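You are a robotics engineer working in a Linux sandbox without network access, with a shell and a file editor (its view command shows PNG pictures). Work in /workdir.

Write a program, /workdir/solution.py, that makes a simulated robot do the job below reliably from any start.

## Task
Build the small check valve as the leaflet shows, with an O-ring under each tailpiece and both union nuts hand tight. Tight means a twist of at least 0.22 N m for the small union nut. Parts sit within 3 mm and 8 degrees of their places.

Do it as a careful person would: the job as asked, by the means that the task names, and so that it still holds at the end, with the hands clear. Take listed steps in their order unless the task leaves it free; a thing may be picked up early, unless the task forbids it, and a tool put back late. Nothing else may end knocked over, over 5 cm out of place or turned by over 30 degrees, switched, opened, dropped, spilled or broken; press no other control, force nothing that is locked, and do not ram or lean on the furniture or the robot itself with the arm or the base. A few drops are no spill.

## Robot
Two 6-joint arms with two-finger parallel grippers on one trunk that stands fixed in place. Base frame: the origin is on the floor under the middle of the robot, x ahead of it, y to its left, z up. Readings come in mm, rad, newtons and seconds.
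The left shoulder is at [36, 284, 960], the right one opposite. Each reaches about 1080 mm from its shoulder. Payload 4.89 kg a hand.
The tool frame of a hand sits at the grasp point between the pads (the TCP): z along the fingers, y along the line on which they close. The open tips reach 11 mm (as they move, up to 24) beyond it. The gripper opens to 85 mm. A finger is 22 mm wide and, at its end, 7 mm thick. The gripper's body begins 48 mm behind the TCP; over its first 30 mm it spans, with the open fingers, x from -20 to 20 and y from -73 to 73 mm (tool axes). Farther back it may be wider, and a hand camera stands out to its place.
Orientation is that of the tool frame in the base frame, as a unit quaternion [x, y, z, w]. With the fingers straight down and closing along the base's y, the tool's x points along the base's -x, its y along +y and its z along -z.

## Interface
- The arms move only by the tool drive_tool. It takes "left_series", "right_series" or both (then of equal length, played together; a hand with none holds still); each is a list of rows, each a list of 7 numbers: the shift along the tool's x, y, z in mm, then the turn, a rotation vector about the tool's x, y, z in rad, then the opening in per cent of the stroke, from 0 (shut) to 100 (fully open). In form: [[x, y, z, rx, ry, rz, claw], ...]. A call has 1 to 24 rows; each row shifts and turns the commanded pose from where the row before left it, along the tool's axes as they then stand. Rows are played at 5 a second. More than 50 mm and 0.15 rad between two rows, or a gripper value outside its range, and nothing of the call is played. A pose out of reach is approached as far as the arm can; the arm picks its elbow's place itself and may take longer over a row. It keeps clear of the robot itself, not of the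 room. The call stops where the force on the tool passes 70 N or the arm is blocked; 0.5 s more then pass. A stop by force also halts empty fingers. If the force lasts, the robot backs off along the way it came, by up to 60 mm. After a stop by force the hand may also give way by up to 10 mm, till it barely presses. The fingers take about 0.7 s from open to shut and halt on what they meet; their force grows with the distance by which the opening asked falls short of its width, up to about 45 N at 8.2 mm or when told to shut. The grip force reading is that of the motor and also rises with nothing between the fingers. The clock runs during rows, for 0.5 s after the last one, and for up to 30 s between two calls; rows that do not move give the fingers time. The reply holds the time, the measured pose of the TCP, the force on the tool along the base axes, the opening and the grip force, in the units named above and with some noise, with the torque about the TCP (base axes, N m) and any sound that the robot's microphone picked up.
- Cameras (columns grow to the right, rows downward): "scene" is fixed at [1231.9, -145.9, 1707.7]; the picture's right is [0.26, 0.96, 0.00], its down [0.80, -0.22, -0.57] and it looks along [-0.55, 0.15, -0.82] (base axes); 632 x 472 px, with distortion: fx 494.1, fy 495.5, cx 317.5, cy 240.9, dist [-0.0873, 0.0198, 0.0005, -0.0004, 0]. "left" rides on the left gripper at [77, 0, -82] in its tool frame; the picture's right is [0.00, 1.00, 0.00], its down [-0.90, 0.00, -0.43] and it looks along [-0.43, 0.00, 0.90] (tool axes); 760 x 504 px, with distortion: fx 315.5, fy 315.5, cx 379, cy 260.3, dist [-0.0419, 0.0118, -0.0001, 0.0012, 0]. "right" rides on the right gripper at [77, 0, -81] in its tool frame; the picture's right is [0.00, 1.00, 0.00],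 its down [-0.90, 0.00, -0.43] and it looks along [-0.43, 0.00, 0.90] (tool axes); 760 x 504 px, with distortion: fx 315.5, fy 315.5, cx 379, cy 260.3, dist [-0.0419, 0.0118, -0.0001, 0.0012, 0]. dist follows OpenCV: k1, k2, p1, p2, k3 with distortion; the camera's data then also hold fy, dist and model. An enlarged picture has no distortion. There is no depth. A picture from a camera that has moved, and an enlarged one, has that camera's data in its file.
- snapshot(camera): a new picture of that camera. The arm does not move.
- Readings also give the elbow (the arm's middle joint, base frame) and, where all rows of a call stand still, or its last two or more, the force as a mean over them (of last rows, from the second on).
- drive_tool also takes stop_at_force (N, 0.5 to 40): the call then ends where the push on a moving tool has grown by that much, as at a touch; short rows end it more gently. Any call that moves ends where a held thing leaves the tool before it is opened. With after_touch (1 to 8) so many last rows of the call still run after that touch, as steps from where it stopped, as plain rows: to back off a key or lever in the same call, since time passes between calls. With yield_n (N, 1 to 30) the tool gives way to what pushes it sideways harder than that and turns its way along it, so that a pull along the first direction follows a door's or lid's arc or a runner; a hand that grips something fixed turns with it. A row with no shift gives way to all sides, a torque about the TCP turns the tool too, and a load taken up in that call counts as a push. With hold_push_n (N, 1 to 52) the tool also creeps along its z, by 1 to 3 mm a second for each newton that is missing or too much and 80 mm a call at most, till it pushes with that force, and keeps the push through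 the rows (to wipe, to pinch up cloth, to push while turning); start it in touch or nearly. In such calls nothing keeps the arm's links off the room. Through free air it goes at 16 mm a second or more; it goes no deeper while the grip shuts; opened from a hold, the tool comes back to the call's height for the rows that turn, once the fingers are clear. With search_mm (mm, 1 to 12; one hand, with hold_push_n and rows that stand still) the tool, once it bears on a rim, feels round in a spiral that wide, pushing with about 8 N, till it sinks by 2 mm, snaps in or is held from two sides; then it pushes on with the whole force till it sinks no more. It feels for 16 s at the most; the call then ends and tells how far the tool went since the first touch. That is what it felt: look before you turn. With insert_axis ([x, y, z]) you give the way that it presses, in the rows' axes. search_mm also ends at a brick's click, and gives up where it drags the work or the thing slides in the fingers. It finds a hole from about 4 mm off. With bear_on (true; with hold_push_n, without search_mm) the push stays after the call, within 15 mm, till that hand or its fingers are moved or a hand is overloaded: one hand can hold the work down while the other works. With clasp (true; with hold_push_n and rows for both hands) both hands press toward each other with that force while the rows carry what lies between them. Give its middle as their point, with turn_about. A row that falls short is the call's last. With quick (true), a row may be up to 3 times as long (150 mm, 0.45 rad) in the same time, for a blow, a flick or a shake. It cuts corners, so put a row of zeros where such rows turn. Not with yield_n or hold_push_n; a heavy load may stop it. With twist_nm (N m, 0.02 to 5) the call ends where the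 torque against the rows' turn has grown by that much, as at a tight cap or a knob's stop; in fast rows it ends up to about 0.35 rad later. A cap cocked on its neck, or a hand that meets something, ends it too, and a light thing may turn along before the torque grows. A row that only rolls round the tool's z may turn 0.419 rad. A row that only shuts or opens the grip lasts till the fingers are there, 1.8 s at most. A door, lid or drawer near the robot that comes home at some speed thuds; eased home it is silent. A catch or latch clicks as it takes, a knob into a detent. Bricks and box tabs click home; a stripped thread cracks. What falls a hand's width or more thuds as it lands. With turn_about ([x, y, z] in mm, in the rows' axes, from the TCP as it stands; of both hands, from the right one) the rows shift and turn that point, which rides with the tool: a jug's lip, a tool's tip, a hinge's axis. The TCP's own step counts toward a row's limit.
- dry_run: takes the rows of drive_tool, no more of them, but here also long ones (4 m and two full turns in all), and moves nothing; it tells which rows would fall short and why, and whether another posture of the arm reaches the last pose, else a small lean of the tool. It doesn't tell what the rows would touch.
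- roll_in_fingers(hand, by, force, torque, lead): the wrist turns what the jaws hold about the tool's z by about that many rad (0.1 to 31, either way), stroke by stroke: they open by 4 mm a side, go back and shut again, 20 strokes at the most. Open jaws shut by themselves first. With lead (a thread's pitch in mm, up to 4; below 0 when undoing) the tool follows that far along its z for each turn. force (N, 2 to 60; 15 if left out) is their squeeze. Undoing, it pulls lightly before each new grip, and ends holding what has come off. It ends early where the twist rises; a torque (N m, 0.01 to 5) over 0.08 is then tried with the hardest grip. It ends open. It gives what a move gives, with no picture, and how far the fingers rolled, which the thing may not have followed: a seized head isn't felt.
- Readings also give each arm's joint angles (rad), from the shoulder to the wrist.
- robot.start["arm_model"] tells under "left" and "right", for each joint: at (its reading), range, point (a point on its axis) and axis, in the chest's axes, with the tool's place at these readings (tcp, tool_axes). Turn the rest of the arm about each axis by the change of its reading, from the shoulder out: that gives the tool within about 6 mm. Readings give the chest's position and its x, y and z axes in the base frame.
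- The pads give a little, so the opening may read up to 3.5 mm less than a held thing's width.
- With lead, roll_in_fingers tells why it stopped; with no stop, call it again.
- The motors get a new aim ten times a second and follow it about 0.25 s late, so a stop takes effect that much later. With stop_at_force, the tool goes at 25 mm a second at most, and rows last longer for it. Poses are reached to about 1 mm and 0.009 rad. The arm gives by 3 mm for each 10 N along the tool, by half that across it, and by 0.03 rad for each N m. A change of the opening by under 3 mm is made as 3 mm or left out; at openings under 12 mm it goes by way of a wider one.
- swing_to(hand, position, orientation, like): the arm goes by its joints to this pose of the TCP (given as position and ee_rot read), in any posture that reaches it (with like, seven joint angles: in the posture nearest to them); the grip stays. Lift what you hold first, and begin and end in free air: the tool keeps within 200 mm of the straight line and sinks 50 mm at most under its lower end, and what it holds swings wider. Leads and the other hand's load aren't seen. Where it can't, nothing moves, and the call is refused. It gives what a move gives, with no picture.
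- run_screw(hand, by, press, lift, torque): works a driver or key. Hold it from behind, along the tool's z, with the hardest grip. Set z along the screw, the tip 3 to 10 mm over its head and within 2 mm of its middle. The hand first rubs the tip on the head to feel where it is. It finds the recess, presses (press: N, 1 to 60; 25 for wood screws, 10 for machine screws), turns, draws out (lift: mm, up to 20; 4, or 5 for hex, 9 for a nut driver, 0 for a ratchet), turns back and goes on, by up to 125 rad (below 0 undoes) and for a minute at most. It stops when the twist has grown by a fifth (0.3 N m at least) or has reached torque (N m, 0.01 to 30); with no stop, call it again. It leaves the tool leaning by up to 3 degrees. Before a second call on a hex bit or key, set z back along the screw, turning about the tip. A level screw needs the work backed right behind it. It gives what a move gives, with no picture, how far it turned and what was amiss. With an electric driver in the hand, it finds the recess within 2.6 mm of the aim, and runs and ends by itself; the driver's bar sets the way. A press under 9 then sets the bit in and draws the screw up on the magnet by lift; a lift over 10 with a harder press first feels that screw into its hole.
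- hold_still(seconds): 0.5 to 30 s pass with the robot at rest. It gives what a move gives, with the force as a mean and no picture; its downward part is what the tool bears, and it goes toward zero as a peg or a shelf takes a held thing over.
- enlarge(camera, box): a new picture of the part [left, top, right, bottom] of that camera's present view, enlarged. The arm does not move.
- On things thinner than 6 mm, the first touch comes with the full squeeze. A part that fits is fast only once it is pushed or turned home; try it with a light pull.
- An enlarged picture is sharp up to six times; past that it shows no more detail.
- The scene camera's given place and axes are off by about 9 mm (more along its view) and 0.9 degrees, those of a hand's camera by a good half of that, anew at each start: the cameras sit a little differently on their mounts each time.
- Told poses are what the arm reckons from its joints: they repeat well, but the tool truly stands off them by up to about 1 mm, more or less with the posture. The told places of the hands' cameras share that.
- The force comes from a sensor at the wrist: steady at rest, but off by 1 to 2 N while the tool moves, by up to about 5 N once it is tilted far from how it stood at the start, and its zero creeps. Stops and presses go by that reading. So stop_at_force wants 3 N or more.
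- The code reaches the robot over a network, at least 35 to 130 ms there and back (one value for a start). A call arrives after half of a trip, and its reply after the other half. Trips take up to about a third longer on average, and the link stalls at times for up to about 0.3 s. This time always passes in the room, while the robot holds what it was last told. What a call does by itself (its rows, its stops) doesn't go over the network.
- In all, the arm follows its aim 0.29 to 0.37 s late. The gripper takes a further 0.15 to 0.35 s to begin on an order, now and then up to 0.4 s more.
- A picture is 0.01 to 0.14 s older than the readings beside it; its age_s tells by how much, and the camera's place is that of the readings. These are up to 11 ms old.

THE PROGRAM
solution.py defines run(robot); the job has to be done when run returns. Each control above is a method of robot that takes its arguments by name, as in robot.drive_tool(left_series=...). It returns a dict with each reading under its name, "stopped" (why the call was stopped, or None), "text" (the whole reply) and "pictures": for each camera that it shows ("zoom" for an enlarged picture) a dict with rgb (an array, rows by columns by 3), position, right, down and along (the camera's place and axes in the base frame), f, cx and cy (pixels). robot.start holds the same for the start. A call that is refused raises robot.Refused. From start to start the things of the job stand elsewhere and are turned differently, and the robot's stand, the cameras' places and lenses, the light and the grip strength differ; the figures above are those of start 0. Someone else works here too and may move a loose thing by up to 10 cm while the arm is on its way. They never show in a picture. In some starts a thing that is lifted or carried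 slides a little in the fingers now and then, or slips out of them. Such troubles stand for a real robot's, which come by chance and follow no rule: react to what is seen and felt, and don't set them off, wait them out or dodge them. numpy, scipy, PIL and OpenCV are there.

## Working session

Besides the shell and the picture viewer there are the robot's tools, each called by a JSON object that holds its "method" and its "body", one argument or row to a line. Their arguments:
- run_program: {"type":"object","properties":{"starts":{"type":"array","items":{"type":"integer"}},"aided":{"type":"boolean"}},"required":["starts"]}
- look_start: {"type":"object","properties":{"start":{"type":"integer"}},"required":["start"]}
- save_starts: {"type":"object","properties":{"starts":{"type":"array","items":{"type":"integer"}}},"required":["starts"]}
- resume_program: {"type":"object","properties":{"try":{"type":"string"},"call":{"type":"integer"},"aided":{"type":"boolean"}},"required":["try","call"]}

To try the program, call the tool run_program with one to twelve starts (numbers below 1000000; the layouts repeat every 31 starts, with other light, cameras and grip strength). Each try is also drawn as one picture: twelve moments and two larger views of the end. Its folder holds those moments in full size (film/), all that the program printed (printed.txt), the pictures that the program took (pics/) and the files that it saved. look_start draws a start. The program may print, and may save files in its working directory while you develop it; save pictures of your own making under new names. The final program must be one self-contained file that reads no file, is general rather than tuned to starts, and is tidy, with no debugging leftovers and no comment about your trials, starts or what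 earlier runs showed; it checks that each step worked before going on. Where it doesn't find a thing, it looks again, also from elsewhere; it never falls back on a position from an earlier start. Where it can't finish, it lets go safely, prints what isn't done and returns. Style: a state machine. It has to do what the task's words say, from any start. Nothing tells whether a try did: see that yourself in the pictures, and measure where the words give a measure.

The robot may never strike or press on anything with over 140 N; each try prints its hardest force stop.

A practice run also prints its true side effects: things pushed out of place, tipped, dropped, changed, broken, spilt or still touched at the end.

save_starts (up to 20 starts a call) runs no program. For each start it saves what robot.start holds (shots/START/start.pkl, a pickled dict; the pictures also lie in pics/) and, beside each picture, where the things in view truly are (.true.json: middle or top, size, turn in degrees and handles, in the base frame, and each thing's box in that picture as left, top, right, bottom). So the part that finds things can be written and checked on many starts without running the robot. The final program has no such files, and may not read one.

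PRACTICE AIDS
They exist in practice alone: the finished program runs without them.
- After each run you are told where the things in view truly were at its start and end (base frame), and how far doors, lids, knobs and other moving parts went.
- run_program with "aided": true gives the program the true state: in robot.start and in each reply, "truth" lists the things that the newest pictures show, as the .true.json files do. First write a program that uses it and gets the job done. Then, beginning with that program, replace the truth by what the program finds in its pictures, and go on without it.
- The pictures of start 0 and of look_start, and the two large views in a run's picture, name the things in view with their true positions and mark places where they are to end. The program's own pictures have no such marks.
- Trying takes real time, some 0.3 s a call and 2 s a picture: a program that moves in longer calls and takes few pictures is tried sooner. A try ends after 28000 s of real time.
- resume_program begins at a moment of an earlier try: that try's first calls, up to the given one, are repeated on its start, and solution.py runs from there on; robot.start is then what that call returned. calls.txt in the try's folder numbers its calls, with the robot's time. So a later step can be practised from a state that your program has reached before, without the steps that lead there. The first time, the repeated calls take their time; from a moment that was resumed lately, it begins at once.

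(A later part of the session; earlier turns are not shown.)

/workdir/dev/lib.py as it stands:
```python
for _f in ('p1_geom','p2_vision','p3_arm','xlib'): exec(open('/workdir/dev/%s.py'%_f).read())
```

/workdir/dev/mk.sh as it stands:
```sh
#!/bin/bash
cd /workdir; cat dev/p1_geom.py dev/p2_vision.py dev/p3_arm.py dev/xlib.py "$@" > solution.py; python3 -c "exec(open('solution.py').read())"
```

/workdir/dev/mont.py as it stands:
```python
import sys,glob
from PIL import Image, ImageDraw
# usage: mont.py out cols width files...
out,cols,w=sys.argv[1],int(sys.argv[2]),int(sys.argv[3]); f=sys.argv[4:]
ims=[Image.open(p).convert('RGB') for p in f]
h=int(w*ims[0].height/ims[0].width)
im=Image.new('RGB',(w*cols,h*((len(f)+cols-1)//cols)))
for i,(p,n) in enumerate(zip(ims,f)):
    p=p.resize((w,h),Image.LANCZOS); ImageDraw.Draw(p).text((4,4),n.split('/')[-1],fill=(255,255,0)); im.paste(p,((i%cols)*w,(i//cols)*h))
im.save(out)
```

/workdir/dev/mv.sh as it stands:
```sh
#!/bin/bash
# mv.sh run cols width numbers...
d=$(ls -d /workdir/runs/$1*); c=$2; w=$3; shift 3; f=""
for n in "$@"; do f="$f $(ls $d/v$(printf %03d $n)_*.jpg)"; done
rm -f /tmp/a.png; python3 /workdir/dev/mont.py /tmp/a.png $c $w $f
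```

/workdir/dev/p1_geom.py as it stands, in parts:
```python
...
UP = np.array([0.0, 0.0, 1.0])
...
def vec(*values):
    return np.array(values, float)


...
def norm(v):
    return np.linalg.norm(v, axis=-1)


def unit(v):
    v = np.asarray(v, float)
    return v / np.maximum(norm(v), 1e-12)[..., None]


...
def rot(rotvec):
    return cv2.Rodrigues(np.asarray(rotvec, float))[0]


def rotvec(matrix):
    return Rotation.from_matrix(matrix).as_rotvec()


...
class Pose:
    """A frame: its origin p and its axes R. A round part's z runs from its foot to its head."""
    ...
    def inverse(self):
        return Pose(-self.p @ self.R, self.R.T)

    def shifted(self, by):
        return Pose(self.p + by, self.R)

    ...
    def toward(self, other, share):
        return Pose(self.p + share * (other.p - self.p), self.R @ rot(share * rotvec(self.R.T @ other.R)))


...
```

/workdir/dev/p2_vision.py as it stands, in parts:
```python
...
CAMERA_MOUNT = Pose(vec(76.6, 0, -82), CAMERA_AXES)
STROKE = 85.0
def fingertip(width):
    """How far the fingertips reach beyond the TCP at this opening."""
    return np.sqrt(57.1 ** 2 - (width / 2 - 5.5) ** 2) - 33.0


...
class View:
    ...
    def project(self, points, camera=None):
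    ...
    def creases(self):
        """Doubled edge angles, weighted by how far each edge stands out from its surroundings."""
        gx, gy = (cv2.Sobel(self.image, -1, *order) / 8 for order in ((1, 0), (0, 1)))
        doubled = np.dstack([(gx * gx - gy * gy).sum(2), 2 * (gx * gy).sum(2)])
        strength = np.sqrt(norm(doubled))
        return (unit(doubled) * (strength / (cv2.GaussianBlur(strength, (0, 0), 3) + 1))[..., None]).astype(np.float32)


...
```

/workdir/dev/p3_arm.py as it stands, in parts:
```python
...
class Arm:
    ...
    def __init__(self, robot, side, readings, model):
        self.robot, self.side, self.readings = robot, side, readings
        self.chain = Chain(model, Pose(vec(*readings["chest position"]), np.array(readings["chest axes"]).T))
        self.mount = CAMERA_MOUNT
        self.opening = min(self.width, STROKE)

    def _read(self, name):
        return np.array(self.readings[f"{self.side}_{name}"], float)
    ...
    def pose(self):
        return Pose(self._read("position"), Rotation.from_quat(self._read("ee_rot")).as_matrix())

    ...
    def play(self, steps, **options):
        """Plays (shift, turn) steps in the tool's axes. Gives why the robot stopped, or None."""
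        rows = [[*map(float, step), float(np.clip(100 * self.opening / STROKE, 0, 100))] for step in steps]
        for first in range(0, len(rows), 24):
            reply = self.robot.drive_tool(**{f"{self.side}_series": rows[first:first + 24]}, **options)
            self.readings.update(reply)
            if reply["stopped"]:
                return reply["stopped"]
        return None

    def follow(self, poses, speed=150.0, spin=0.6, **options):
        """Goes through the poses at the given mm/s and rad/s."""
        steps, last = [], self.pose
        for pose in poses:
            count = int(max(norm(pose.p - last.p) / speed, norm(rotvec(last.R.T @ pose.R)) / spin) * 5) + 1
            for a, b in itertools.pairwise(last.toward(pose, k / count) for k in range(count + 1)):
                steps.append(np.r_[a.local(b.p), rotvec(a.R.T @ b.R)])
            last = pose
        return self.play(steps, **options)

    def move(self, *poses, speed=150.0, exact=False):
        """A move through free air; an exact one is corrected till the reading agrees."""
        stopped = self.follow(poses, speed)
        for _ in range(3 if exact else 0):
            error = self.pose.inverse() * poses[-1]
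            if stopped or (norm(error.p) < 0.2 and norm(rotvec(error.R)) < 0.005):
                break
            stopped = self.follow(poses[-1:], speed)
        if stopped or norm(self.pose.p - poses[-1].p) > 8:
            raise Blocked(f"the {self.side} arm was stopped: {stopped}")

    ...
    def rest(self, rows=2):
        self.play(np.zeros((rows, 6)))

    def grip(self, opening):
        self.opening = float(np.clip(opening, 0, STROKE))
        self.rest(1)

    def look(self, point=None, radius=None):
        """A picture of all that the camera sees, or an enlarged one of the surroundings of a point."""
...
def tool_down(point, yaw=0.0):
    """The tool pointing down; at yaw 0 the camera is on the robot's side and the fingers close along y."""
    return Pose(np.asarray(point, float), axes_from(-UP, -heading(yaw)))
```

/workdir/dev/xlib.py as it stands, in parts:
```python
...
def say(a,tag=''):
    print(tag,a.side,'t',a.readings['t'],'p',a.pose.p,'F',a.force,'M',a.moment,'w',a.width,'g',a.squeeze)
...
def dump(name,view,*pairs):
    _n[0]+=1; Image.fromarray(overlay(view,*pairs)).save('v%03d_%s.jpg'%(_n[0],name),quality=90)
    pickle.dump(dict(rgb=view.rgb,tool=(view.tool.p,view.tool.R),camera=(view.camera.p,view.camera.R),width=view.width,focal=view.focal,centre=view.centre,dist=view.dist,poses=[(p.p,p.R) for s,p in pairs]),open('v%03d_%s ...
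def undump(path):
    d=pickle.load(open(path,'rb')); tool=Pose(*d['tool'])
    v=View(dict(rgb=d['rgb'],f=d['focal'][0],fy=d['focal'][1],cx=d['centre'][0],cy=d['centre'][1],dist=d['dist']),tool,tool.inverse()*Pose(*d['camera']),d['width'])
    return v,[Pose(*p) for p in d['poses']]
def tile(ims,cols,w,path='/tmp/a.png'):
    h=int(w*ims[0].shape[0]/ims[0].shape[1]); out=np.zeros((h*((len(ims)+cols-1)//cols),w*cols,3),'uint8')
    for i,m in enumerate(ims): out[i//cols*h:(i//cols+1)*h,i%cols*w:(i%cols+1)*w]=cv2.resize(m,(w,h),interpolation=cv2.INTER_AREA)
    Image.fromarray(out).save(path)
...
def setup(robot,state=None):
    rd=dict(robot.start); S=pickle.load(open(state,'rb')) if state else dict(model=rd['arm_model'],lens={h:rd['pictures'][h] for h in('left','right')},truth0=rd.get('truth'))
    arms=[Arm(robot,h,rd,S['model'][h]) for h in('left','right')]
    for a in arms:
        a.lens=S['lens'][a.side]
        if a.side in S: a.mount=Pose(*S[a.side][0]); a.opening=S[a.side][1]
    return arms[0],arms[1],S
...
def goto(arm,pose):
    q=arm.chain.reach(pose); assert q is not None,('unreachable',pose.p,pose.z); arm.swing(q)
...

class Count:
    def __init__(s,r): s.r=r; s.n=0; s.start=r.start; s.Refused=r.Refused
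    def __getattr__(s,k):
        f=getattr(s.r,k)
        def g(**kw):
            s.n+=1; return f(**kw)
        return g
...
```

```bash
cd /workdir; cat > dev/meas4.py <<'E'
exec(open('/workdir/dev/lib.py').read())
import glob
M0=CAMERA_MOUNT*Pose(vec(-.35,.12,-6.3),rot(np.radians([.06,.23,.15])))
vs=[]
for f in sorted(glob.glob('/workdir/runs/012_start4/v*_body.pkl'))+sorted(glob.glob('/workdir/runs/01[013]_start4/v00[123]_mouth.pkl'))[-6:]:
    v,_=undump(f); v.camera=v.tool*M0; vs.append(v)
def heat(vs,c,R,Z):
    t=np.arange(120)*np.pi/60; ring=np.c_[np.cos(t),np.sin(t),0*t]; ways=np.cross(UP,ring); H=np.zeros((len(Z),len(R)))
    for v in vs:
        F=v.creases()
        for i,z in enumerate(Z):
            P=c+R[:,None,None]*ring+z*UP; pix=v.project(P).astype('f4'); al=unit(v.project(P+.05*ways)-pix)
            db=np.stack([al[...,1]**2-al[...,0]**2,-2*al[...,0]*al[...,1]],-1)
            H[i]+=(cv2.remap(F,pix[...,0],pix[...,1],cv2.INTER_LINEAR)*db).sum(2).mean(1)/len(vs)
    return H
R=np.arange(13,24,.05); Z=np.arange(3,-7,-.05); c=vec(717.85,62.8,875.5)
from scipy.ndimage import maximum_filter
ims=[]
for sub in(vs[:3],vs[3:],vs):
    H=heat(sub,c,R,Z); pk=np.argwhere((H==maximum_filter(H,9))&(H>.6)); print([(round(R[j],2),round(Z[i],2),round(H[i,j],2)) for i,j in sorted(pk,key=lambda p:-H[p[0],p[1]])][:10])
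    ims.append(cv2.resize(cv2.applyColorMap((np.clip(H/1.3,0,1)*255).astype('uint8'),cv2.COLORMAP_JET)[...,::-1],(530,400)))
for n in('015_hand_seal','001_mouth','029_carrier_in'): ims.append(cv2.resize(np.array(Image.open('/workdir/runs/013_start4/v%s.jpg'%n)),(530,400)))
tile(ims,3,530)
E
python3 dev/meas4.py | sed 's/np.float64//g'
```

```text
[((20.25), (-0.05), (1.44)), ((19.85), (0.5), (1.35)), ((19.3), (-1.9), (1.2)), ((15.95), (0.6), (1.15)), ((20.8), (-0.8), (1.12)), ((15.65), (-0.15), (1.08)), ((18.9), (1.75), (1.01)), ((19.75), (-2.55), (1.01)), ((16.25), (-2.75), (0.98)), ((17.8), (3.0), (0.94))]
[((19.95), (-3.45), (1.11)), ((20.3), (-0.2), (1.07)), ((21.75), (-4.0), (1.05)), ((20.25), (-4.25), (1.03)), ((16.2), (-3.7), (0.99)), ((16.45), (-0.3), (0.98)), ((16.05), (-4.8), (0.97)), ((20.0), (-1.35), (0.96)), ((16.1), (-1.65), (0.96)), ((20.25), (-1.2), (0.96))]
[((20.3), (-0.15), (1.18)), ((19.75), (0.5), (1.03)), ((19.35), (-1.95), (1.02)), ((19.7), (-2.7), (1.02)), ((21.75), (-4.0), (0.99)), ((15.7), (-0.2), (0.98)), ((16.15), (0.4), (0.95)), ((15.95), (0.8), (0.94)), ((16.45), (-0.2), (0.93)), ((16.25), (-2.95), (0.92))]
```

View /tmp/a.png

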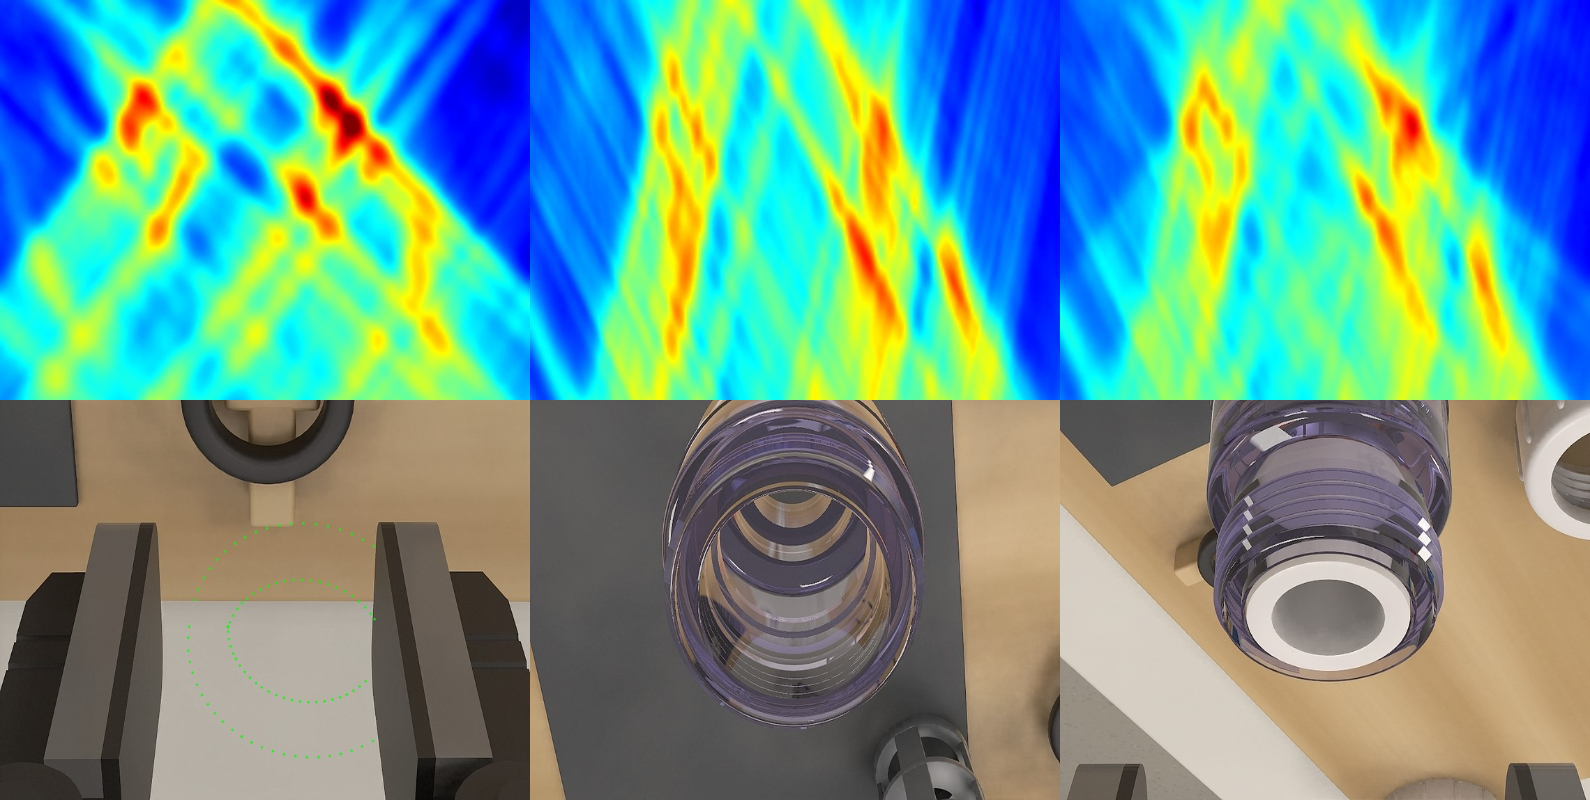

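```bash
cd /workdir; sed -i 's/^INLET=.*$/INLET=[(15.67,-.65),(16.05,0),(19.83,0),(20.27,-.6)]; OUTLET=[(10.5,0),(16.05,0),(19.83,0),(20.27,-.6)]/' dev/xlib.py
cat > dev/e10.py <<'E'
def run(robot):
    robot=Count(robot); L,R,S=setup(robot,'/workdir/runs/013_start4/ball.pkl'); A=L
    def up(): A.move(A.pose.shifted(UP*(980-A.pose.p[2])))
    for name,c,od,ws,h in (('seal',vec(794.8,-10.3,779),28,(26,25,24,22,19),5.3),('ring',vec(*S['rings'][0]),38.6,(37,36,35,33,30),2.6)):
        for w in ws:
            g=tool_down(c+UP*(fingertip(w)+0.3),-1.57)
            A.grip(od+12); goto(A,g.shifted(UP*30)); A.move(g.shifted(UP*15),exact=True); A.move(g,speed=50,exact=True)
            A.grip(w); A.rest(5); say(A,'%s %d'%(name,w)); dump(name+str(w),A.look(c+UP*h/2,od/2+6))
            A.move(g.shifted(UP*4),speed=20); A.rest(3); print('   up',A.force,A.width,A.squeeze,[t['centre'] for t in A.readings['truth'] if norm(vec(*t.get('centre',(0,0,0)))-c)<15]); dump(name+str(w)+'up',A.look(c+UP*(4+h/2),od/2+6))
            A.move(g,speed=20,exact=True); A.grip(od+12); A.move(g.shifted(UP*30))
        up()
E
dev/mk.sh dev/e10.py
```

```text
(no output)
```

{"method": "resume_program", "body": {
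  "try": "013_start4",
  "call": 107,
  "aided": true
}}

```text
start 4: the program ran to its end; ended at 381 s after 220 calls; force stops 1, the hardest at 70 N; side effects: none; picture: runs/014_start4/film.png
truly, at the start (base frame, mm): clear valve body middle [718.0, 63.0, 823.0], turned 77.0 degrees; grey ball cage middle [746.0, -19.0, 796.0], turned -71.0 degrees; orange check ball middle [589.0, 36.0, 781.0], turned -121.0 degrees; thick seat seal middle [795.0, -10.0, 781.0], turned 0.0 degrees; small tailpiece middle [530.0, 58.0, 783.0], turned -92.0 degrees; small tailpiece middle [634.0, -66.0, 780.0], turned 15.0 degrees; white seat carrier middle [591.0, 127.0, 783.0], turned 164.0 degrees; thin o-ring middle [465.0, 85.0, 780.0], turned 0.0 degrees; small union nut middle [803.0, 104.0, 782.0], turned 1.0 degrees; thin o-ring middle [465.0, 0.0, 780.0], turned 0.0 degrees; small union nut middle [973.0, -25.0, 782.0], turned 95.0 degrees; red desk sign middle [779.0, 396.0, 807.0], turned -16.0 degrees; desk sign back leaf middle [785.0, 415.0, 807.0], turned to 0.0 degrees (shut -20.0, open 0.0); outlet tailpiece middle [623.0, 241.0, 791.0], turned -114.0 degrees; outlet union nut middle [606.0, 249.0, 791.0], turned 66.0 degrees; valve leaflet middle [514.0, 500.0, 893.0], turned 0.0 degrees
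truly, at the end (base frame, mm): clear valve body middle [717.0, 63.0, 823.0], turned 77.0 degrees; grey ball cage middle [717.0, 63.0, 818.0], turned -21.0 degrees; orange check ball middle [717.0, 63.0, 830.0], turned -166.0 degrees; thick seat seal middle [795.0, -10.0, 781.0], turned -3.0 degrees; small tailpiece middle [530.0, 58.0, 783.0], turned -92.0 degrees; small tailpiece middle [634.0, -66.0, 780.0], turned 15.0 degrees; white seat carrier middle [591.0, 127.0, 783.0], turned 165.0 degrees; thin o-ring middle [461.0, 85.0, 780.0], turned -2.0 degrees; small union nut middle [803.0, 104.0, 782.0], turned 1.0 degrees; thin o-ring middle [465.0, 0.0, 780.0], turned 0.0 degrees; small union nut middle [973.0, -25.0, 782.0], turned 95.0 degrees; clear check valve middle [550.0, 274.0, 791.0], turned 66.0 degrees; inlet union nut middle [495.0, 298.0, 791.0], turned -114.0 degrees; outlet union nut middle [606.0, 249.0, 791.0], turned 66.0 degrees; inlet tailpiece middle [478.0, 306.0, 791.0], turned 66.0 degrees; outlet tailpiece middle [623.0, 241.0, 791.0], turned -114.0 degrees
truly, parts that move: desk sign back leaf turns from -20 (shut) to 0 (open) degrees: 0 at the start, 0 to 0 on the way, 0 at the end
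seal 26 left t 168.0 p [794.8 -10.3 802.6] F [0.1 0.5 0.4] M [-0.05  0.01  0.02] w 26.2 g 0.5
   up [ 0.2  0.3 -0.4] 25.9 0.0 [[795.0, -10.0, 781.0]]
seal 25 left t 190.0 p [794.3 -10.5 803.5] F [-0.5  0.1 -0.3] M [-0.01 -0.08  0.01] w 25.6 g 1.9
   up [-0.3 -0.2 -0.8] 25.6 0.6 [[795.0, -10.0, 785.0]]
seal 24 left t 211.9 p [795.   -9.5 802.4] F [ 0.   0.1 -0.2] M [-0.01  0.    0.01] w 25.3 g 1.2
   up [-0.4  0.1 -0.7] 25.0 1.3 [[795.0, -10.0, 787.0]]
seal 22 left t 233.8 p [795.4 -10.5 803. ] F [0.1 0.4 0.1] M [-0.07  0.04  0.01] w 22.7 g 3.2
   up [-0.6 -0.2 -0.3] 22.7 3.2 [[795.0, -9.0, 785.0]]
seal 19 left t 256.0 p [795.5 -10.  804.3] F [ 0.1 -0.1  0.9] M [-0.04 -0.05  0.02] w 20.5 g 5.0
   up [-0.4  0.  -0.9] 20.5 5.7 [[794.0, -10.0, 784.0]]
ring 37 left t 282.8 p [464.9  84.  802.4] F [0.3 0.1 0.5] M [-0.01  0.04  0.  ] w 37.1 g 0.2
   up [-0.1 -0.1  0. ] 37.1 1.0 [[464.0, 86.0, 783.0]]
ring 36 left t 304.3 p [464.2  85.2 803.1] F [0.9 0.  2.2] M [-0.01 -0.05  0.01] w 36.5 g 0.9
   up [-0.3 -0.3 -0.3] 36.5 0.0 [[463.0, 85.0, 780.0]]
ring 35 left t 325.7 p [464.3  84.4 802.5] F [-0.2 -0.1  0.2] M [ 0.03 -0.03  0.02] w 35.2 g 0.0
   up [-0.2 -0.1 -0.1] 35.2 0.1 [[463.0, 85.0, 780.0]]
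ring 33 left t 347.6 p [464.7  85.3 802.5] F [-0.3 -0.4 -0.3] M [ 0.07 -0.04  0.  ] w 33.3 g 0.0
   up [-0.1 -0.5  0.1] 33.3 0.1 [[463.0, 85.0, 780.0]]
ring 30 left t 369.5 p [465.3  85.  801.7] F [-0.5 -0.3  0. ] M [ 0.04 -0.06  0.01] w 30.4 g 0.0
   up [-0.4 -0.3 -0.3] 30.4 0.0 [[461.0, 85.0, 780.0]]
```

```bash
cd /workdir; dev/mv.sh 014 5 320 1 3 5 7 9 2 4 6 8 10 11 13 15 17 19 12 14 16 18 20; head -8 runs/014*/printed.txt
```

```text
seal 26 left t 168.0 p [794.8 -10.3 802.6] F [0.1 0.5 0.4] M [-0.05  0.01  0.02] w 26.2 g 0.5
   up [ 0.2  0.3 -0.4] 25.9 0.0 [[795.0, -10.0, 781.0]]
seal 25 left t 190.0 p [794.3 -10.5 803.5] F [-0.5  0.1 -0.3] M [-0.01 -0.08  0.01] w 25.6 g 1.9
   up [-0.3 -0.2 -0.8] 25.6 0.6 [[795.0, -10.0, 785.0]]
seal 24 left t 211.9 p [795.   -9.5 802.4] F [ 0.   0.1 -0.2] M [-0.01  0.    0.01] w 25.3 g 1.2
   up [-0.4  0.1 -0.7] 25.0 1.3 [[795.0, -10.0, 787.0]]
seal 22 left t 233.8 p [795.4 -10.5 803. ] F [0.1 0.4 0.1] M [-0.07  0.04  0.01] w 22.7 g 3.2
   up [-0.6 -0.2 -0.3] 22.7 3.2 [[795.0, -9.0, 785.0]]
```

View /tmp/a.png

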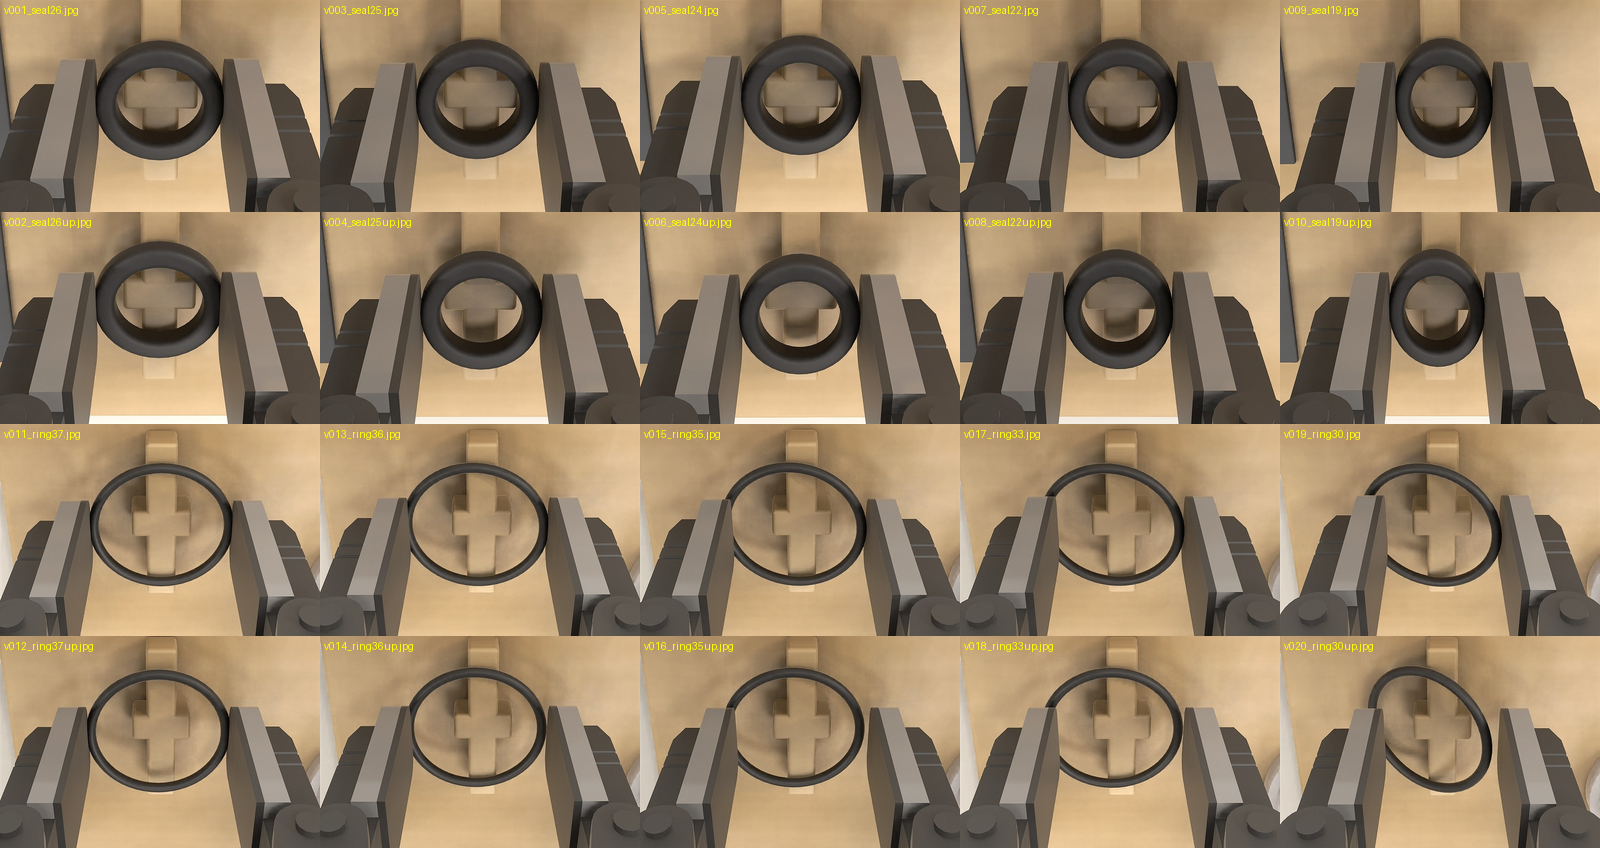

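```bash
cd /workdir; grep -v -E "^[0-9]+ [0-9.]+ s (drive_tool|enlarge)$" runs/014*/calls.txt | head; sed -n 105,122p runs/014*/calls.txt | tr '\n' ';'
cat > dev/e11.py <<'E'
def run(robot):
    robot=Count(robot); L,R,S=setup(robot,'/workdir/runs/013_start4/ball.pkl'); A=L
    print(A.pose.p,A.opening,A.width)
    def err(tag,g): e=A.pose.inverse()*g; print('  ',tag,A.pose.p-g.p,np.degrees(rotvec(e.R)),A.readings['t'],A.readings['stopped'])
    for k in range(3):
        g=tool_down(vec(700+20*k,20,960),-.5-.4*k)
        goto(A,g.shifted(UP*20)); A.follow([g],50); err('move',g)
        A.rest(1); err('rest',g); A.rest(5); err('rest5',g)
        for i in range(4): A.follow([g]); err('corr',g)
        A.grip(30); err('grip',g); A.grip(50); err('grip',g)
        A.readings.update(robot.hold_still(seconds=1)); err('hold',g)
        A.follow([g.shifted(-UP*5)],5); err('down5',g.shifted(-UP*5))
        A.follow([g.shifted(-UP*10)],5); err('down5',g.shifted(-UP*10))
E
dev/mk.sh dev/e11.py
```

```text
105 149.2 s drive_tool;106 150.4 s drive_tool;107 151.3 s drive_tool;108 152.7 s drive_tool;109 158.2 s drive_tool;110 159.2 s drive_tool;111 160.1 s drive_tool;112 161.3 s drive_tool;113 162.2 s drive_tool;114 163.2 s drive_tool;115 164.3 s drive_tool;116 166.2 s drive_tool;117 168.0 s drive_tool;118 168.1 s enlarge;119 169.3 s drive_tool;120 170.6 s drive_tool;121 170.7 s enlarge;122 171.9 s drive_tool;
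```

{"method": "resume_program", "body": {
  "try": "013_start4",
  "call": 107
}}

```text
start 4: the program ran to its end; ended at 209 s after 40 calls; force stops 0; side effects: none; picture: runs/015_start4/film.png
truly, at the start (base frame, mm): clear valve body middle [718.0, 63.0, 823.0], turned 77.0 degrees; grey ball cage middle [746.0, -19.0, 796.0], turned -71.0 degrees; orange check ball middle [589.0, 36.0, 781.0], turned -121.0 degrees; thick seat seal middle [795.0, -10.0, 781.0], turned 0.0 degrees; small tailpiece middle [530.0, 58.0, 783.0], turned -92.0 degrees; small tailpiece middle [634.0, -66.0, 780.0], turned 15.0 degrees; white seat carrier middle [591.0, 127.0, 783.0], turned 164.0 degrees; thin o-ring middle [465.0, 85.0, 780.0], turned 0.0 degrees; small union nut middle [803.0, 104.0, 782.0], turned 1.0 degrees; thin o-ring middle [465.0, 0.0, 780.0], turned 0.0 degrees; small union nut middle [973.0, -25.0, 782.0], turned 95.0 degrees; red desk sign middle [779.0, 396.0, 807.0], turned -16.0 degrees; desk sign back leaf middle [785.0, 415.0, 807.0], turned to 0.0 degrees (shut -20.0, open 0.0); outlet tailpiece middle [623.0, 241.0, 791.0], turned -114.0 degrees; outlet union nut middle [606.0, 249.0, 791.0], turned 66.0 degrees; valve leaflet middle [514.0, 500.0, 893.0], turned 0.0 degrees
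truly, at the end (base frame, mm): clear valve body middle [717.0, 63.0, 823.0], turned 77.0 degrees; grey ball cage middle [717.0, 63.0, 818.0], turned -21.0 degrees; orange check ball middle [717.0, 63.0, 830.0], turned -166.0 degrees; thick seat seal middle [795.0, -10.0, 781.0], turned 0.0 degrees; small tailpiece middle [530.0, 58.0, 783.0], turned -92.0 degrees; small tailpiece middle [634.0, -66.0, 780.0], turned 15.0 degrees; white seat carrier middle [591.0, 127.0, 783.0], turned 165.0 degrees; thin o-ring middle [465.0, 85.0, 780.0], turned 0.0 degrees; small union nut middle [803.0, 104.0, 782.0], turned 1.0 degrees; thin o-ring middle [465.0, 0.0, 780.0], turned 0.0 degrees; small union nut middle [973.0, -25.0, 782.0], turned 95.0 degrees; plywood valve board middle [700.0, 40.0, 769.0], turned 0.0 degrees; outlet tailpiece middle [623.0, 241.0, 791.0], turned -114.0 degrees; outlet union nut middle [606.0, 249.0, 791.0], turned 66.0 degrees; blue parts tray middle [925.0, 215.0, 770.0], turned 2.0 degrees; clear check valve middle [550.0, 274.0, 791.0], turned 66.0 degrees
truly, parts that move: desk sign back leaf turns from -20 (shut) to 0 (open) degrees: 0 at the start, 0 to 0 on the way, 0 at the end
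[734.2  93.1 980.2] 32.0 32.0
   move [0.5 0.6 0.4] [ 0.03  0.11 -0.17] 159.2 None
   rest [0.4 0.5 0.6] [ 0.03  0.11 -0.17] 160.2 None
   rest5 [0.4 0.5 0.6] [ 0.03  0.11 -0.17] 161.9 None
   corr [-0.1 -0.4 -0.4] [ 0.03  0.11 -0.17] 162.8 None
   corr [-0.1 -0.4 -0.4] [0.03 0.11 0.41] 163.8 None
   corr [0.4 0.6 0.6] [ 0.03  0.11 -0.31] 164.7 None
   corr [-0.9  0.  -0.5] [ 0.03  0.11 -0.17] 165.7 None
   grip [-0.9  0.  -0.5] [0.03 0.11 0.41] 167.3 None
   grip [-0.9  0.  -0.5] [0.03 0.11 0.41] 168.6 None
   hold [-0.9  0.  -0.5] [0.03 0.11 0.41] 170.2 None
   down5 [0.7 0.1 0.9] [-0.11 -0.44 -0.17] 172.0 None
   down5 [ 0.2  0.  -0.7] [ 0.03  0.11 -0.17] 173.9 None
   move [-0.3 -0.1  0.2] [-0.    0.26 -0.39] 176.8 None
   rest [-0.4 -0.1  0.2] [-0.    0.26 -0.23] 177.8 None
   rest5 [-0.4 -0.1  0.2] [-0.    0.26 -0.23] 179.5 None
   corr [ 0.1 -0.5  0. ] [ 0.06 -0.41  0.13] 180.5 None
   corr [0.7 0.6 0.3] [-0.11  0.31 -0.23] 181.4 None
   corr [-0.8  0.2 -0.5] [ 0.06 -0.41  0.23] 182.4 None
   corr [ 0.3 -0.3  0.6] [-0.    0.26 -0.23] 183.3 None
   grip [ 0.3 -0.3  0.6] [-0.    0.26 -0.13] 184.7 None
   grip [ 0.3 -0.3  0.7] [-0.    0.26 -0.13] 186.0 None
   hold [ 0.3 -0.2  0.6] [-0.    0.26 -0.13] 187.6 None
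   down5 [ 0.5 -0.3 -0.3] [-0.    0.26 -0.13] 189.5 None
   down5 [-0.6  0.3  0.2] [ 0.21 -0.36  0.38] 191.3 None
   move [0.1 0.9 0.3] [ 0.14  0.18 -0.08] 194.4 None
   rest [0.1 0.9 0.5] [ 0.14  0.18 -0.08] 195.3 None
   rest5 [0.1 0.9 0.4] [ 0.14  0.18 -0.08] 197.1 None
   corr [-0.4 -0.2 -0.7] [ 0.14  0.18 -0.08] 198.1 None
   corr [-0.2  0.   0.4] [-0.23 -0.11  0.42] 199.0 None
   corr [-0.2  0.   0.3] [-0.23 -0.11 -0.08] 199.9 None
   corr [ 0.6 -0.4  0.3] [ 0.21  0.27 -0.15] 200.9 None
   grip [ 0.8  0.1 -0.5] [ 0.21  0.27 -0.15] 202.2 None
   grip [ 0.8  0.1 -0.5] [ 0.21  0.27 -0.15] 203.8 None
   hold [ 0.8  0.1 -0.5] [ 0.21  0.27 -0.15] 205.4 None
   down5 [-0.3 -0.5  0.4] [ 0.21  0.27 -0.15] 207.1 None
   down5 [ 0.   0.6 -0.1] [ 0.07 -0.48 -0.08] 209.1 None
```

```bash
cd /workdir; python3 - <<'E'
s=open('dev/p3_arm.py').read()
s=s.replace("        self.opening = min(self.width, STROKE)\n","        self.opening = min(self.width, STROKE)\n        self.aim = self.pose\n")
s=s.replace('''            self.readings.update(reply)
            if reply["stopped"]:
                return reply["stopped"]
        return None
''','''            self.readings.update(reply)
            if reply["stopped"]:
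                self.aim = self.pose
                return reply["stopped"]
        return None
''')
s=s.replace("steps, last = [], self.pose","steps, last = [], self.aim")
s=s.replace('''        return self.play(steps, **options)
''','''        self.aim = last
        stopped = self.play(steps, **options)
        self.aim = self.aim.toward(self.pose, 1.0 if norm(self.aim.p - self.pose.p) > 1.5 else 0.25)
        return stopped
''')
old=s[s.index("        for _ in range(3 if exact"):s.index("        if stopped or norm(self.pose.p - poses")]
s=s.replace(old,'''        for _ in range(4 if exact else 0):
            if stopped or norm(self.pose.p - poses[-1].p) < 0.7:
                break
            stopped = self.follow(poses[-1:], speed)
''')
open('dev/p3_arm.py','w').write(s)
s=open('dev/xlib.py').read()
s=s.replace("s.n+=1; return f(**kw)","""s.n+=1; r=f(**kw)
            if r.get('stopped'): print('   !! call',s.n,'t',r.get('t'),r['stopped'][:150])
            return r""")
open('dev/xlib.py','w').write(s)
E
cat > dev/e10.py <<'E'
def run(robot):
    robot=Count(robot); L,R,S=setup(robot,'/workdir/runs/013_start4/ball.pkl'); A=L
    def up(): A.move(A.pose.shifted(UP*(980-A.pose.p[2])))
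    for name,c,od,ws,h,dz in (('seal',vec(794.8,-10.3,779),28,(24,),5.3,0),('ring',vec(*S['rings'][0]),38.6,(37,36,35,33,30),2.6,-1.5)):
        for w in ws:
            g=tool_down(c+UP*(fingertip(w)+dz),-1.57)
            A.grip(od+12); goto(A,g.shifted(UP*30)); A.move(g.shifted(UP*15),exact=True); A.move(g,speed=50,exact=True)
            A.grip(w); A.rest(2); say(A,'%s %d'%(name,w)); print('   err',A.pose.p-g.p); dump(name+str(w),A.look(c+UP*h/2,od/2+6))
            A.move(g.shifted(UP*10),speed=20); A.rest(3); print('   up',A.force,A.width,A.squeeze,[(t['centre'],t['tilt']) for t in A.readings['truth'] if norm(vec(*t.get('centre',(0,0,0)))-c)<15]); dump(name+str(w)+'up',A.look(c+UP*(10+h/2),od/2+6))
            A.move(g,speed=20,exact=True); A.grip(od+12); A.move(g.shifted(UP*30))
        up()
E
dev/mk.sh dev/e10.py
```

```text
(no output)
```

{"method": "resume_program", "body": {
  "try": "013_start4",
  "call": 107,
  "aided": true
}}

```text
start 4: the program crashed; ended at 238 s after 73 calls; force stops 0; side effects: none; picture: runs/016_start4/film.png
truly, at the start (base frame, mm): clear valve body middle [718.0, 63.0, 823.0], turned 77.0 degrees; grey ball cage middle [746.0, -19.0, 796.0], turned -71.0 degrees; orange check ball middle [589.0, 36.0, 781.0], turned -121.0 degrees; thick seat seal middle [795.0, -10.0, 781.0], turned 0.0 degrees; small tailpiece middle [530.0, 58.0, 783.0], turned -92.0 degrees; small tailpiece middle [634.0, -66.0, 780.0], turned 15.0 degrees; white seat carrier middle [591.0, 127.0, 783.0], turned 164.0 degrees; thin o-ring middle [465.0, 85.0, 780.0], turned 0.0 degrees; small union nut middle [803.0, 104.0, 782.0], turned 1.0 degrees; thin o-ring middle [465.0, 0.0, 780.0], turned 0.0 degrees; small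 union nut middle [973.0, -25.0, 782.0], turned 95.0 degrees; red desk sign middle [779.0, 396.0, 807.0], turned -16.0 degrees; desk sign back leaf middle [785.0, 415.0, 807.0], turned to 0.0 degrees (shut -20.0, open 0.0); outlet tailpiece middle [623.0, 241.0, 791.0], turned -114.0 degrees; outlet union nut middle [606.0, 249.0, 791.0], turned 66.0 degrees; valve leaflet middle [514.0, 500.0, 893.0], turned 0.0 degrees
truly, at the end (base frame, mm): clear valve body middle [717.0, 63.0, 823.0], turned 77.0 degrees; grey ball cage middle [717.0, 63.0, 818.0], turned -21.0 degrees; orange check ball middle [717.0, 63.0, 830.0], turned -166.0 degrees; thick seat seal middle [795.0, -10.0, 781.0], turned 0.0 degrees; small tailpiece middle [530.0, 58.0, 783.0], turned -92.0 degrees; small tailpiece middle [634.0, -66.0, 780.0], turned 15.0 degrees; white seat carrier middle [591.0, 127.0, 783.0], turned 165.0 degrees; thin o-ring middle [465.0, 85.0, 780.0], turned 0.0 degrees; small union nut middle [803.0, 104.0, 782.0], turned 1.0 degrees; thin o-ring middle [465.0, 0.0, 780.0], turned 0.0 degrees; small union nut middle [973.0, -25.0, 782.0], turned 95.0 degrees; clear check valve middle [550.0, 274.0, 791.0], turned 66.0 degrees; inlet union nut middle [495.0, 298.0, 791.0], turned -114.0 degrees; outlet union nut middle [606.0, 249.0, 791.0], turned 66.0 degrees; inlet tailpiece middle [478.0, 306.0, 791.0], turned 66.0 degrees; outlet tailpiece middle [623.0, 241.0, 791.0], turned -114.0 degrees
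truly, parts that move: desk sign back leaf turns from -20 (shut) to 0 (open) degrees: 0 at the start, 0 to 0 on the way, 0 at the end
seal 24 left t 163.1 p [794.6 -10.2 802.6] F [0.1 0.3 0.1] M [-0.05  0.01  0.01] w 25.0 g 1.5
   err [-0.2   0.1  -0.13]
   up [-0.5  0.2 -0.4] 25.0 2.0 [([794.0, -10.0, 791.0], 0)]
ring 37 left t 185.0 p [464.6  84.8 800.3] F [-0.3  0.4  0. ] M [-0.05 -0.04  0.02] w 37.8 g 1.1
   err [-0.03 -0.04  0.47]
   up [ 0.  -0.1 -0.8] 37.1 0.3 [([465.0, 85.0, 780.0], 0)]
ring 36 left t 198.3 p [464.6  84.9 799.6] F [-0.4  0.1  0.1] M [ 0.02 -0.04  0.01] w 36.8 g 0.5
   err [-0.03  0.06 -0.35]
   up [ 0.1  0.2 -0.7] 36.5 0.0 [([464.0, 85.0, 780.0], 0)]
ring 35 left t 211.7 p [464.6  84.9 799.8] F [0.1 0.4 0.2] M [-0.05  0.02  0.01] w 35.5 g 0.6
   err [-0.03  0.06 -0.26]
   up [-0.2 -0.4 -1. ] 35.5 0.5 [([464.0, 85.0, 790.0], 0)]
ring 33 left t 224.9 p [464.8  84.7 800.3] F [-0.1  0.1  0.6] M [-0.01 -0.01  0.01] w 33.9 g 0.4
   err [ 0.17 -0.14  0.04]
   up [-0.1 -0.3 -0.5] 33.6 0.0 [([465.0, 85.0, 780.0], 0)]
Traceback (most recent call last):
  File "solution.py", line 676, in run
    A.move(g,speed=20,exact=True); A.grip(od+12); A.move(g.shifted(UP*30))
                                                  ~~~~~~^^^^^^^^^^^^^^^^^^
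  File "solution.py", line 511, in move
    raise Blocked(f"the {self.side} arm was stopped: {stopped}")
<run_path>.Blocked: the left arm was stopped: None
```

```bash
cd /workdir; dev/mv.sh 016 5 320 3 5 7 9 11 4 6 8 10 12
```

```text
ls: cannot access '/workdir/runs/016_start4/v011_*.jpg': No such file or directory
ls: cannot access '/workdir/runs/016_start4/v012_*.jpg': No such file or directory
```

View /tmp/a.png

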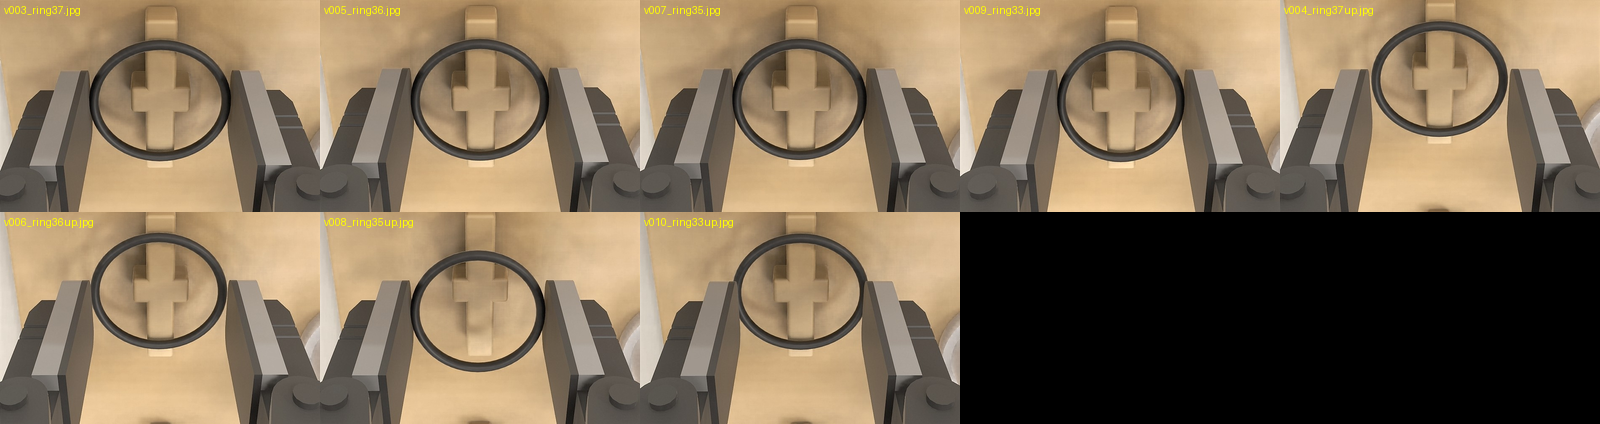

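```bash
cd /workdir; python3 - <<'E'
s=open('dev/xlib.py').read()
s=s.replace("""            return r""","""            elif k=='drive_tool' and s.verbose:
                t=r['text']; extra=[l for l in t.split('\\n') if not any(l.startswith(w) for w in s.known)]
                if extra: print('   ?? call',s.n,' | '.join(extra)[:400])
            return r""")
s=s.replace("class Count:\n","class Count:\n    verbose=True; known=('t:','left_','right_','chest','truth')\n")
open('dev/xlib.py','w').write(s)
E
cat > dev/e10.py <<'E'
def run(robot):
    robot=Count(robot); L,R,S=setup(robot,'/workdir/runs/013_start4/ball.pkl'); A=L
    def up(): A.move(A.pose.shifted(UP*(980-A.pose.p[2])))
    c0=vec(*S['rings'][0]); c=c0.copy(); od=38.6; h=2.6
    def where(): return [(t['centre'],t['tilt']) for t in A.readings['truth'] if 'o-ring' in t['name'] and norm(vec(*t['centre'])[:2]-c[:2])<25]
    for w,dz in ((30,-1.5),(27,-1.5),(24,-1.5),(20,-1.5),(33,-4),(30,-4),(0,0.4)):
        g=tool_down(c+UP*(fingertip(w)+dz)+(vec(16.5,0,0) if w==0 else 0),-1.57); op=od+12 if w else 15
        A.grip(op); goto(A,g.shifted(UP*30)); A.move(g.shifted(UP*15),exact=True); A.move(g,speed=50,exact=True)
        A.grip(w); A.rest(2); say(A,'ring %d'%w); dump('ring'+str(w),A.look(c+UP*h/2,od/2+6))
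        A.follow([g.shifted(UP*20)],speed=20); A.rest(10); W=where(); print('   up',A.pose.p[2]-g.p[2],A.width,A.squeeze,W); dump('ring'+str(w)+'up',A.look(c+UP*(20+h/2),od/2+6))
        if W and W[0][0][2]>790: A.follow([g],speed=20)
        A.grip(op); A.follow([g.shifted(UP*30)]); print('   end',A.pose.p[2]-g.p[2],where())
    up()
E
dev/mk.sh dev/e10.py
```

```text
(no output)
```

{"method": "resume_program", "body": {
  "try": "013_start4",
  "call": 107,
  "aided": true
}}

```text
start 4: the program ran to its end; ended at 259 s after 89 calls; force stops 0; side effects: none; picture: runs/017_start4/film.png
truly, at the start (base frame, mm): clear valve body middle [718.0, 63.0, 823.0], turned 77.0 degrees; grey ball cage middle [746.0, -19.0, 796.0], turned -71.0 degrees; orange check ball middle [589.0, 36.0, 781.0], turned -121.0 degrees; thick seat seal middle [795.0, -10.0, 781.0], turned 0.0 degrees; small tailpiece middle [530.0, 58.0, 783.0], turned -92.0 degrees; small tailpiece middle [634.0, -66.0, 780.0], turned 15.0 degrees; white seat carrier middle [591.0, 127.0, 783.0], turned 164.0 degrees; thin o-ring middle [465.0, 85.0, 780.0], turned 0.0 degrees; small union nut middle [803.0, 104.0, 782.0], turned 1.0 degrees; thin o-ring middle [465.0, 0.0, 780.0], turned 0.0 degrees; small union nut middle [973.0, -25.0, 782.0], turned 95.0 degrees; red desk sign middle [779.0, 396.0, 807.0], turned -16.0 degrees; desk sign back leaf middle [785.0, 415.0, 807.0], turned to 0.0 degrees (shut -20.0, open 0.0); outlet tailpiece middle [623.0, 241.0, 791.0], turned -114.0 degrees; outlet union nut middle [606.0, 249.0, 791.0], turned 66.0 degrees; valve leaflet middle [514.0, 500.0, 893.0], turned 0.0 degrees
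truly, at the end (base frame, mm): clear valve body middle [717.0, 63.0, 823.0], turned 77.0 degrees; grey ball cage middle [717.0, 63.0, 818.0], turned -21.0 degrees; orange check ball middle [717.0, 63.0, 830.0], turned -166.0 degrees; thick seat seal middle [795.0, -10.0, 781.0], turned 0.0 degrees; small tailpiece middle [530.0, 58.0, 783.0], turned -92.0 degrees; small tailpiece middle [634.0, -66.0, 780.0], turned 15.0 degrees; white seat carrier middle [591.0, 127.0, 783.0], turned 164.0 degrees; thin o-ring middle [472.0, 98.0, 776.0], turned -15.0 degrees; small union nut middle [803.0, 104.0, 782.0], turned 1.0 degrees; thin o-ring middle [465.0, 0.0, 780.0], turned 0.0 degrees; small union nut middle [973.0, -25.0, 782.0], turned 95.0 degrees; clear check valve middle [550.0, 274.0, 791.0], turned 66.0 degrees; outlet union nut middle [606.0, 249.0, 791.0], turned 66.0 degrees; outlet tailpiece middle [623.0, 241.0, 791.0], turned -114.0 degrees; inlet union nut middle [495.0, 298.0, 791.0], turned -114.0 degrees; inlet tailpiece middle [478.0, 306.0, 791.0], turned 66.0 degrees
truly, parts that move: desk sign back leaf turns from -20 (shut) to 0 (open) degrees: 0 at the start, 0 to 0 on the way, 0 at the end
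90.0, 779.0], 25)]
   ?? call 60 left joints allow a turn about the tool's z of: [1.92, -4.189]
   ?? call 61 left joints allow a turn about the tool's z of: [1.92, -4.189]
   end 30.137940716087883 [([472.0, 90.0, 779.0], 25)]
   ?? call 62 left joints allow a turn about the tool's z of: [1.92, -4.189]
   ?? call 63 left joints allow a turn about the tool's z of: [1.92, -4.189]
   ?? call 64 left joints allow a turn about the tool's z of: [1.92, -4.189]
   ?? call 65 left joints allow a turn about the tool's z of: [1.92, -4.189]
   ?? call 66 left joints allow a turn about the tool's z of: [1.92, -4.189]
   ?? call 67 left joints allow a turn about the tool's z of: [1.92, -4.189]
ring 30 left t 232.7 p [464.8  84.7 798. ] F [-0.1 -0.1  0.2] M [ 0.03 -0.03  0.02] w 30.1 g 0.2
   ?? call 69 left joints allow a turn about the tool's z of: [1.92, -4.189]
   ?? call 70 left joints allow a turn about the tool's z of: [1.92, -4.189]
   up 19.56420495972941 30.1 0.2 [([470.0, 93.0, 778.0], 23)]
   ?? call 72 left joints allow a turn about the tool's z of: [1.92, -4.189]
   ?? call 73 left joints allow a turn about the tool's z of: [1.92, -4.189]
   end 29.964204959729386 [([470.0, 93.0, 778.0], 23)]
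   ?? call 74 left joints allow a turn about the tool's z of: [1.92, -4.189]
   ?? call 75 left joints allow a turn about the tool's z of: [1.92, -4.189]
   ?? call 76 left joints allow a turn about the tool's z of: [1.92, -4.189]
   ?? call 77 left joints allow a turn about the tool's z of: [1.92, -4.189]
   ?? call 78 left joints allow a turn about the tool's z of: [1.92, -4.189]
   ?? call 79 left joints allow a turn about the tool's z of: [1.92, -4.189]
   ?? call 80 left joints allow a turn about the tool's z of: [1.92, -4.189]
   ?? call 81 left joints allow a turn about the tool's z of: [1.92, -4.189]
   ?? call 82 left joints allow a turn about the tool's z of: [1.92, -4.189]
ring 0 left t 250.0 p [480.8  85.7 799.5] F [1.6 1.4 2.4] M [-0.01 -0.09  0.02] w 0.0 g 31.4
   ?? call 84 left joints allow a turn about the tool's z of: [1.92, -4.189]
   ?? call 85 left joints allow a turn about the tool's z of: [1.92, -4.189]
   up 16.033882305718407 0.0 31.6 [([472.0, 98.0, 776.0], 15)]
   ?? call 87 left joints allow a turn about the tool's z of: [1.92, -4.189]
   ?? call 88 left joints allow a turn about the tool's z of: [1.92, -4.189]
   end 30.33388230571836 [([472.0, 98.0, 776.0], 15)]
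   ?? call 89 left joints allow a turn about the tool's z of: [1.92, -4.189]
```

```bash
cd /workdir; dev/mv.sh 017 7 230 1 3 5 7 9 11 13 2 4 6 8 10 12 14; head -12 runs/017*/printed.txt | cut -c1-300
```

```text
   ?? call 1 left joints allow a turn about the tool's z of: [4.189, -1.745]
   ?? call 2 left joints allow a turn about the tool's z of: [1.92, -4.189]
   ?? call 3 left joints allow a turn about the tool's z of: [1.92, -4.189]
   ?? call 4 left joints allow a turn about the tool's z of: [1.92, -4.189]
   ?? call 5 left joints allow a turn about the tool's z of: [1.92, -4.189]
   ?? call 6 left joints allow a turn about the tool's z of: [1.92, -4.189]
   ?? call 7 left joints allow a turn about the tool's z of: [1.92, -4.189]
ring 30 left t 164.0 p [464.5  84.5 800.7] F [-0.2  0.3  0.4] M [-0.04 -0.03  0.  ] w 30.7 g 1.3
   ?? call 9 left joints allow a turn about the tool's z of: [1.92, -4.189]
   ?? call 10 left joints allow a turn about the tool's z of: [1.92, -4.189]
   up 19.66420495972943 30.1 0.0 [([465.0, 85.0, 780.0], 0)]
   ?? call 12 left joints allow a turn about the tool's z of: [1.92, -4.189]
```

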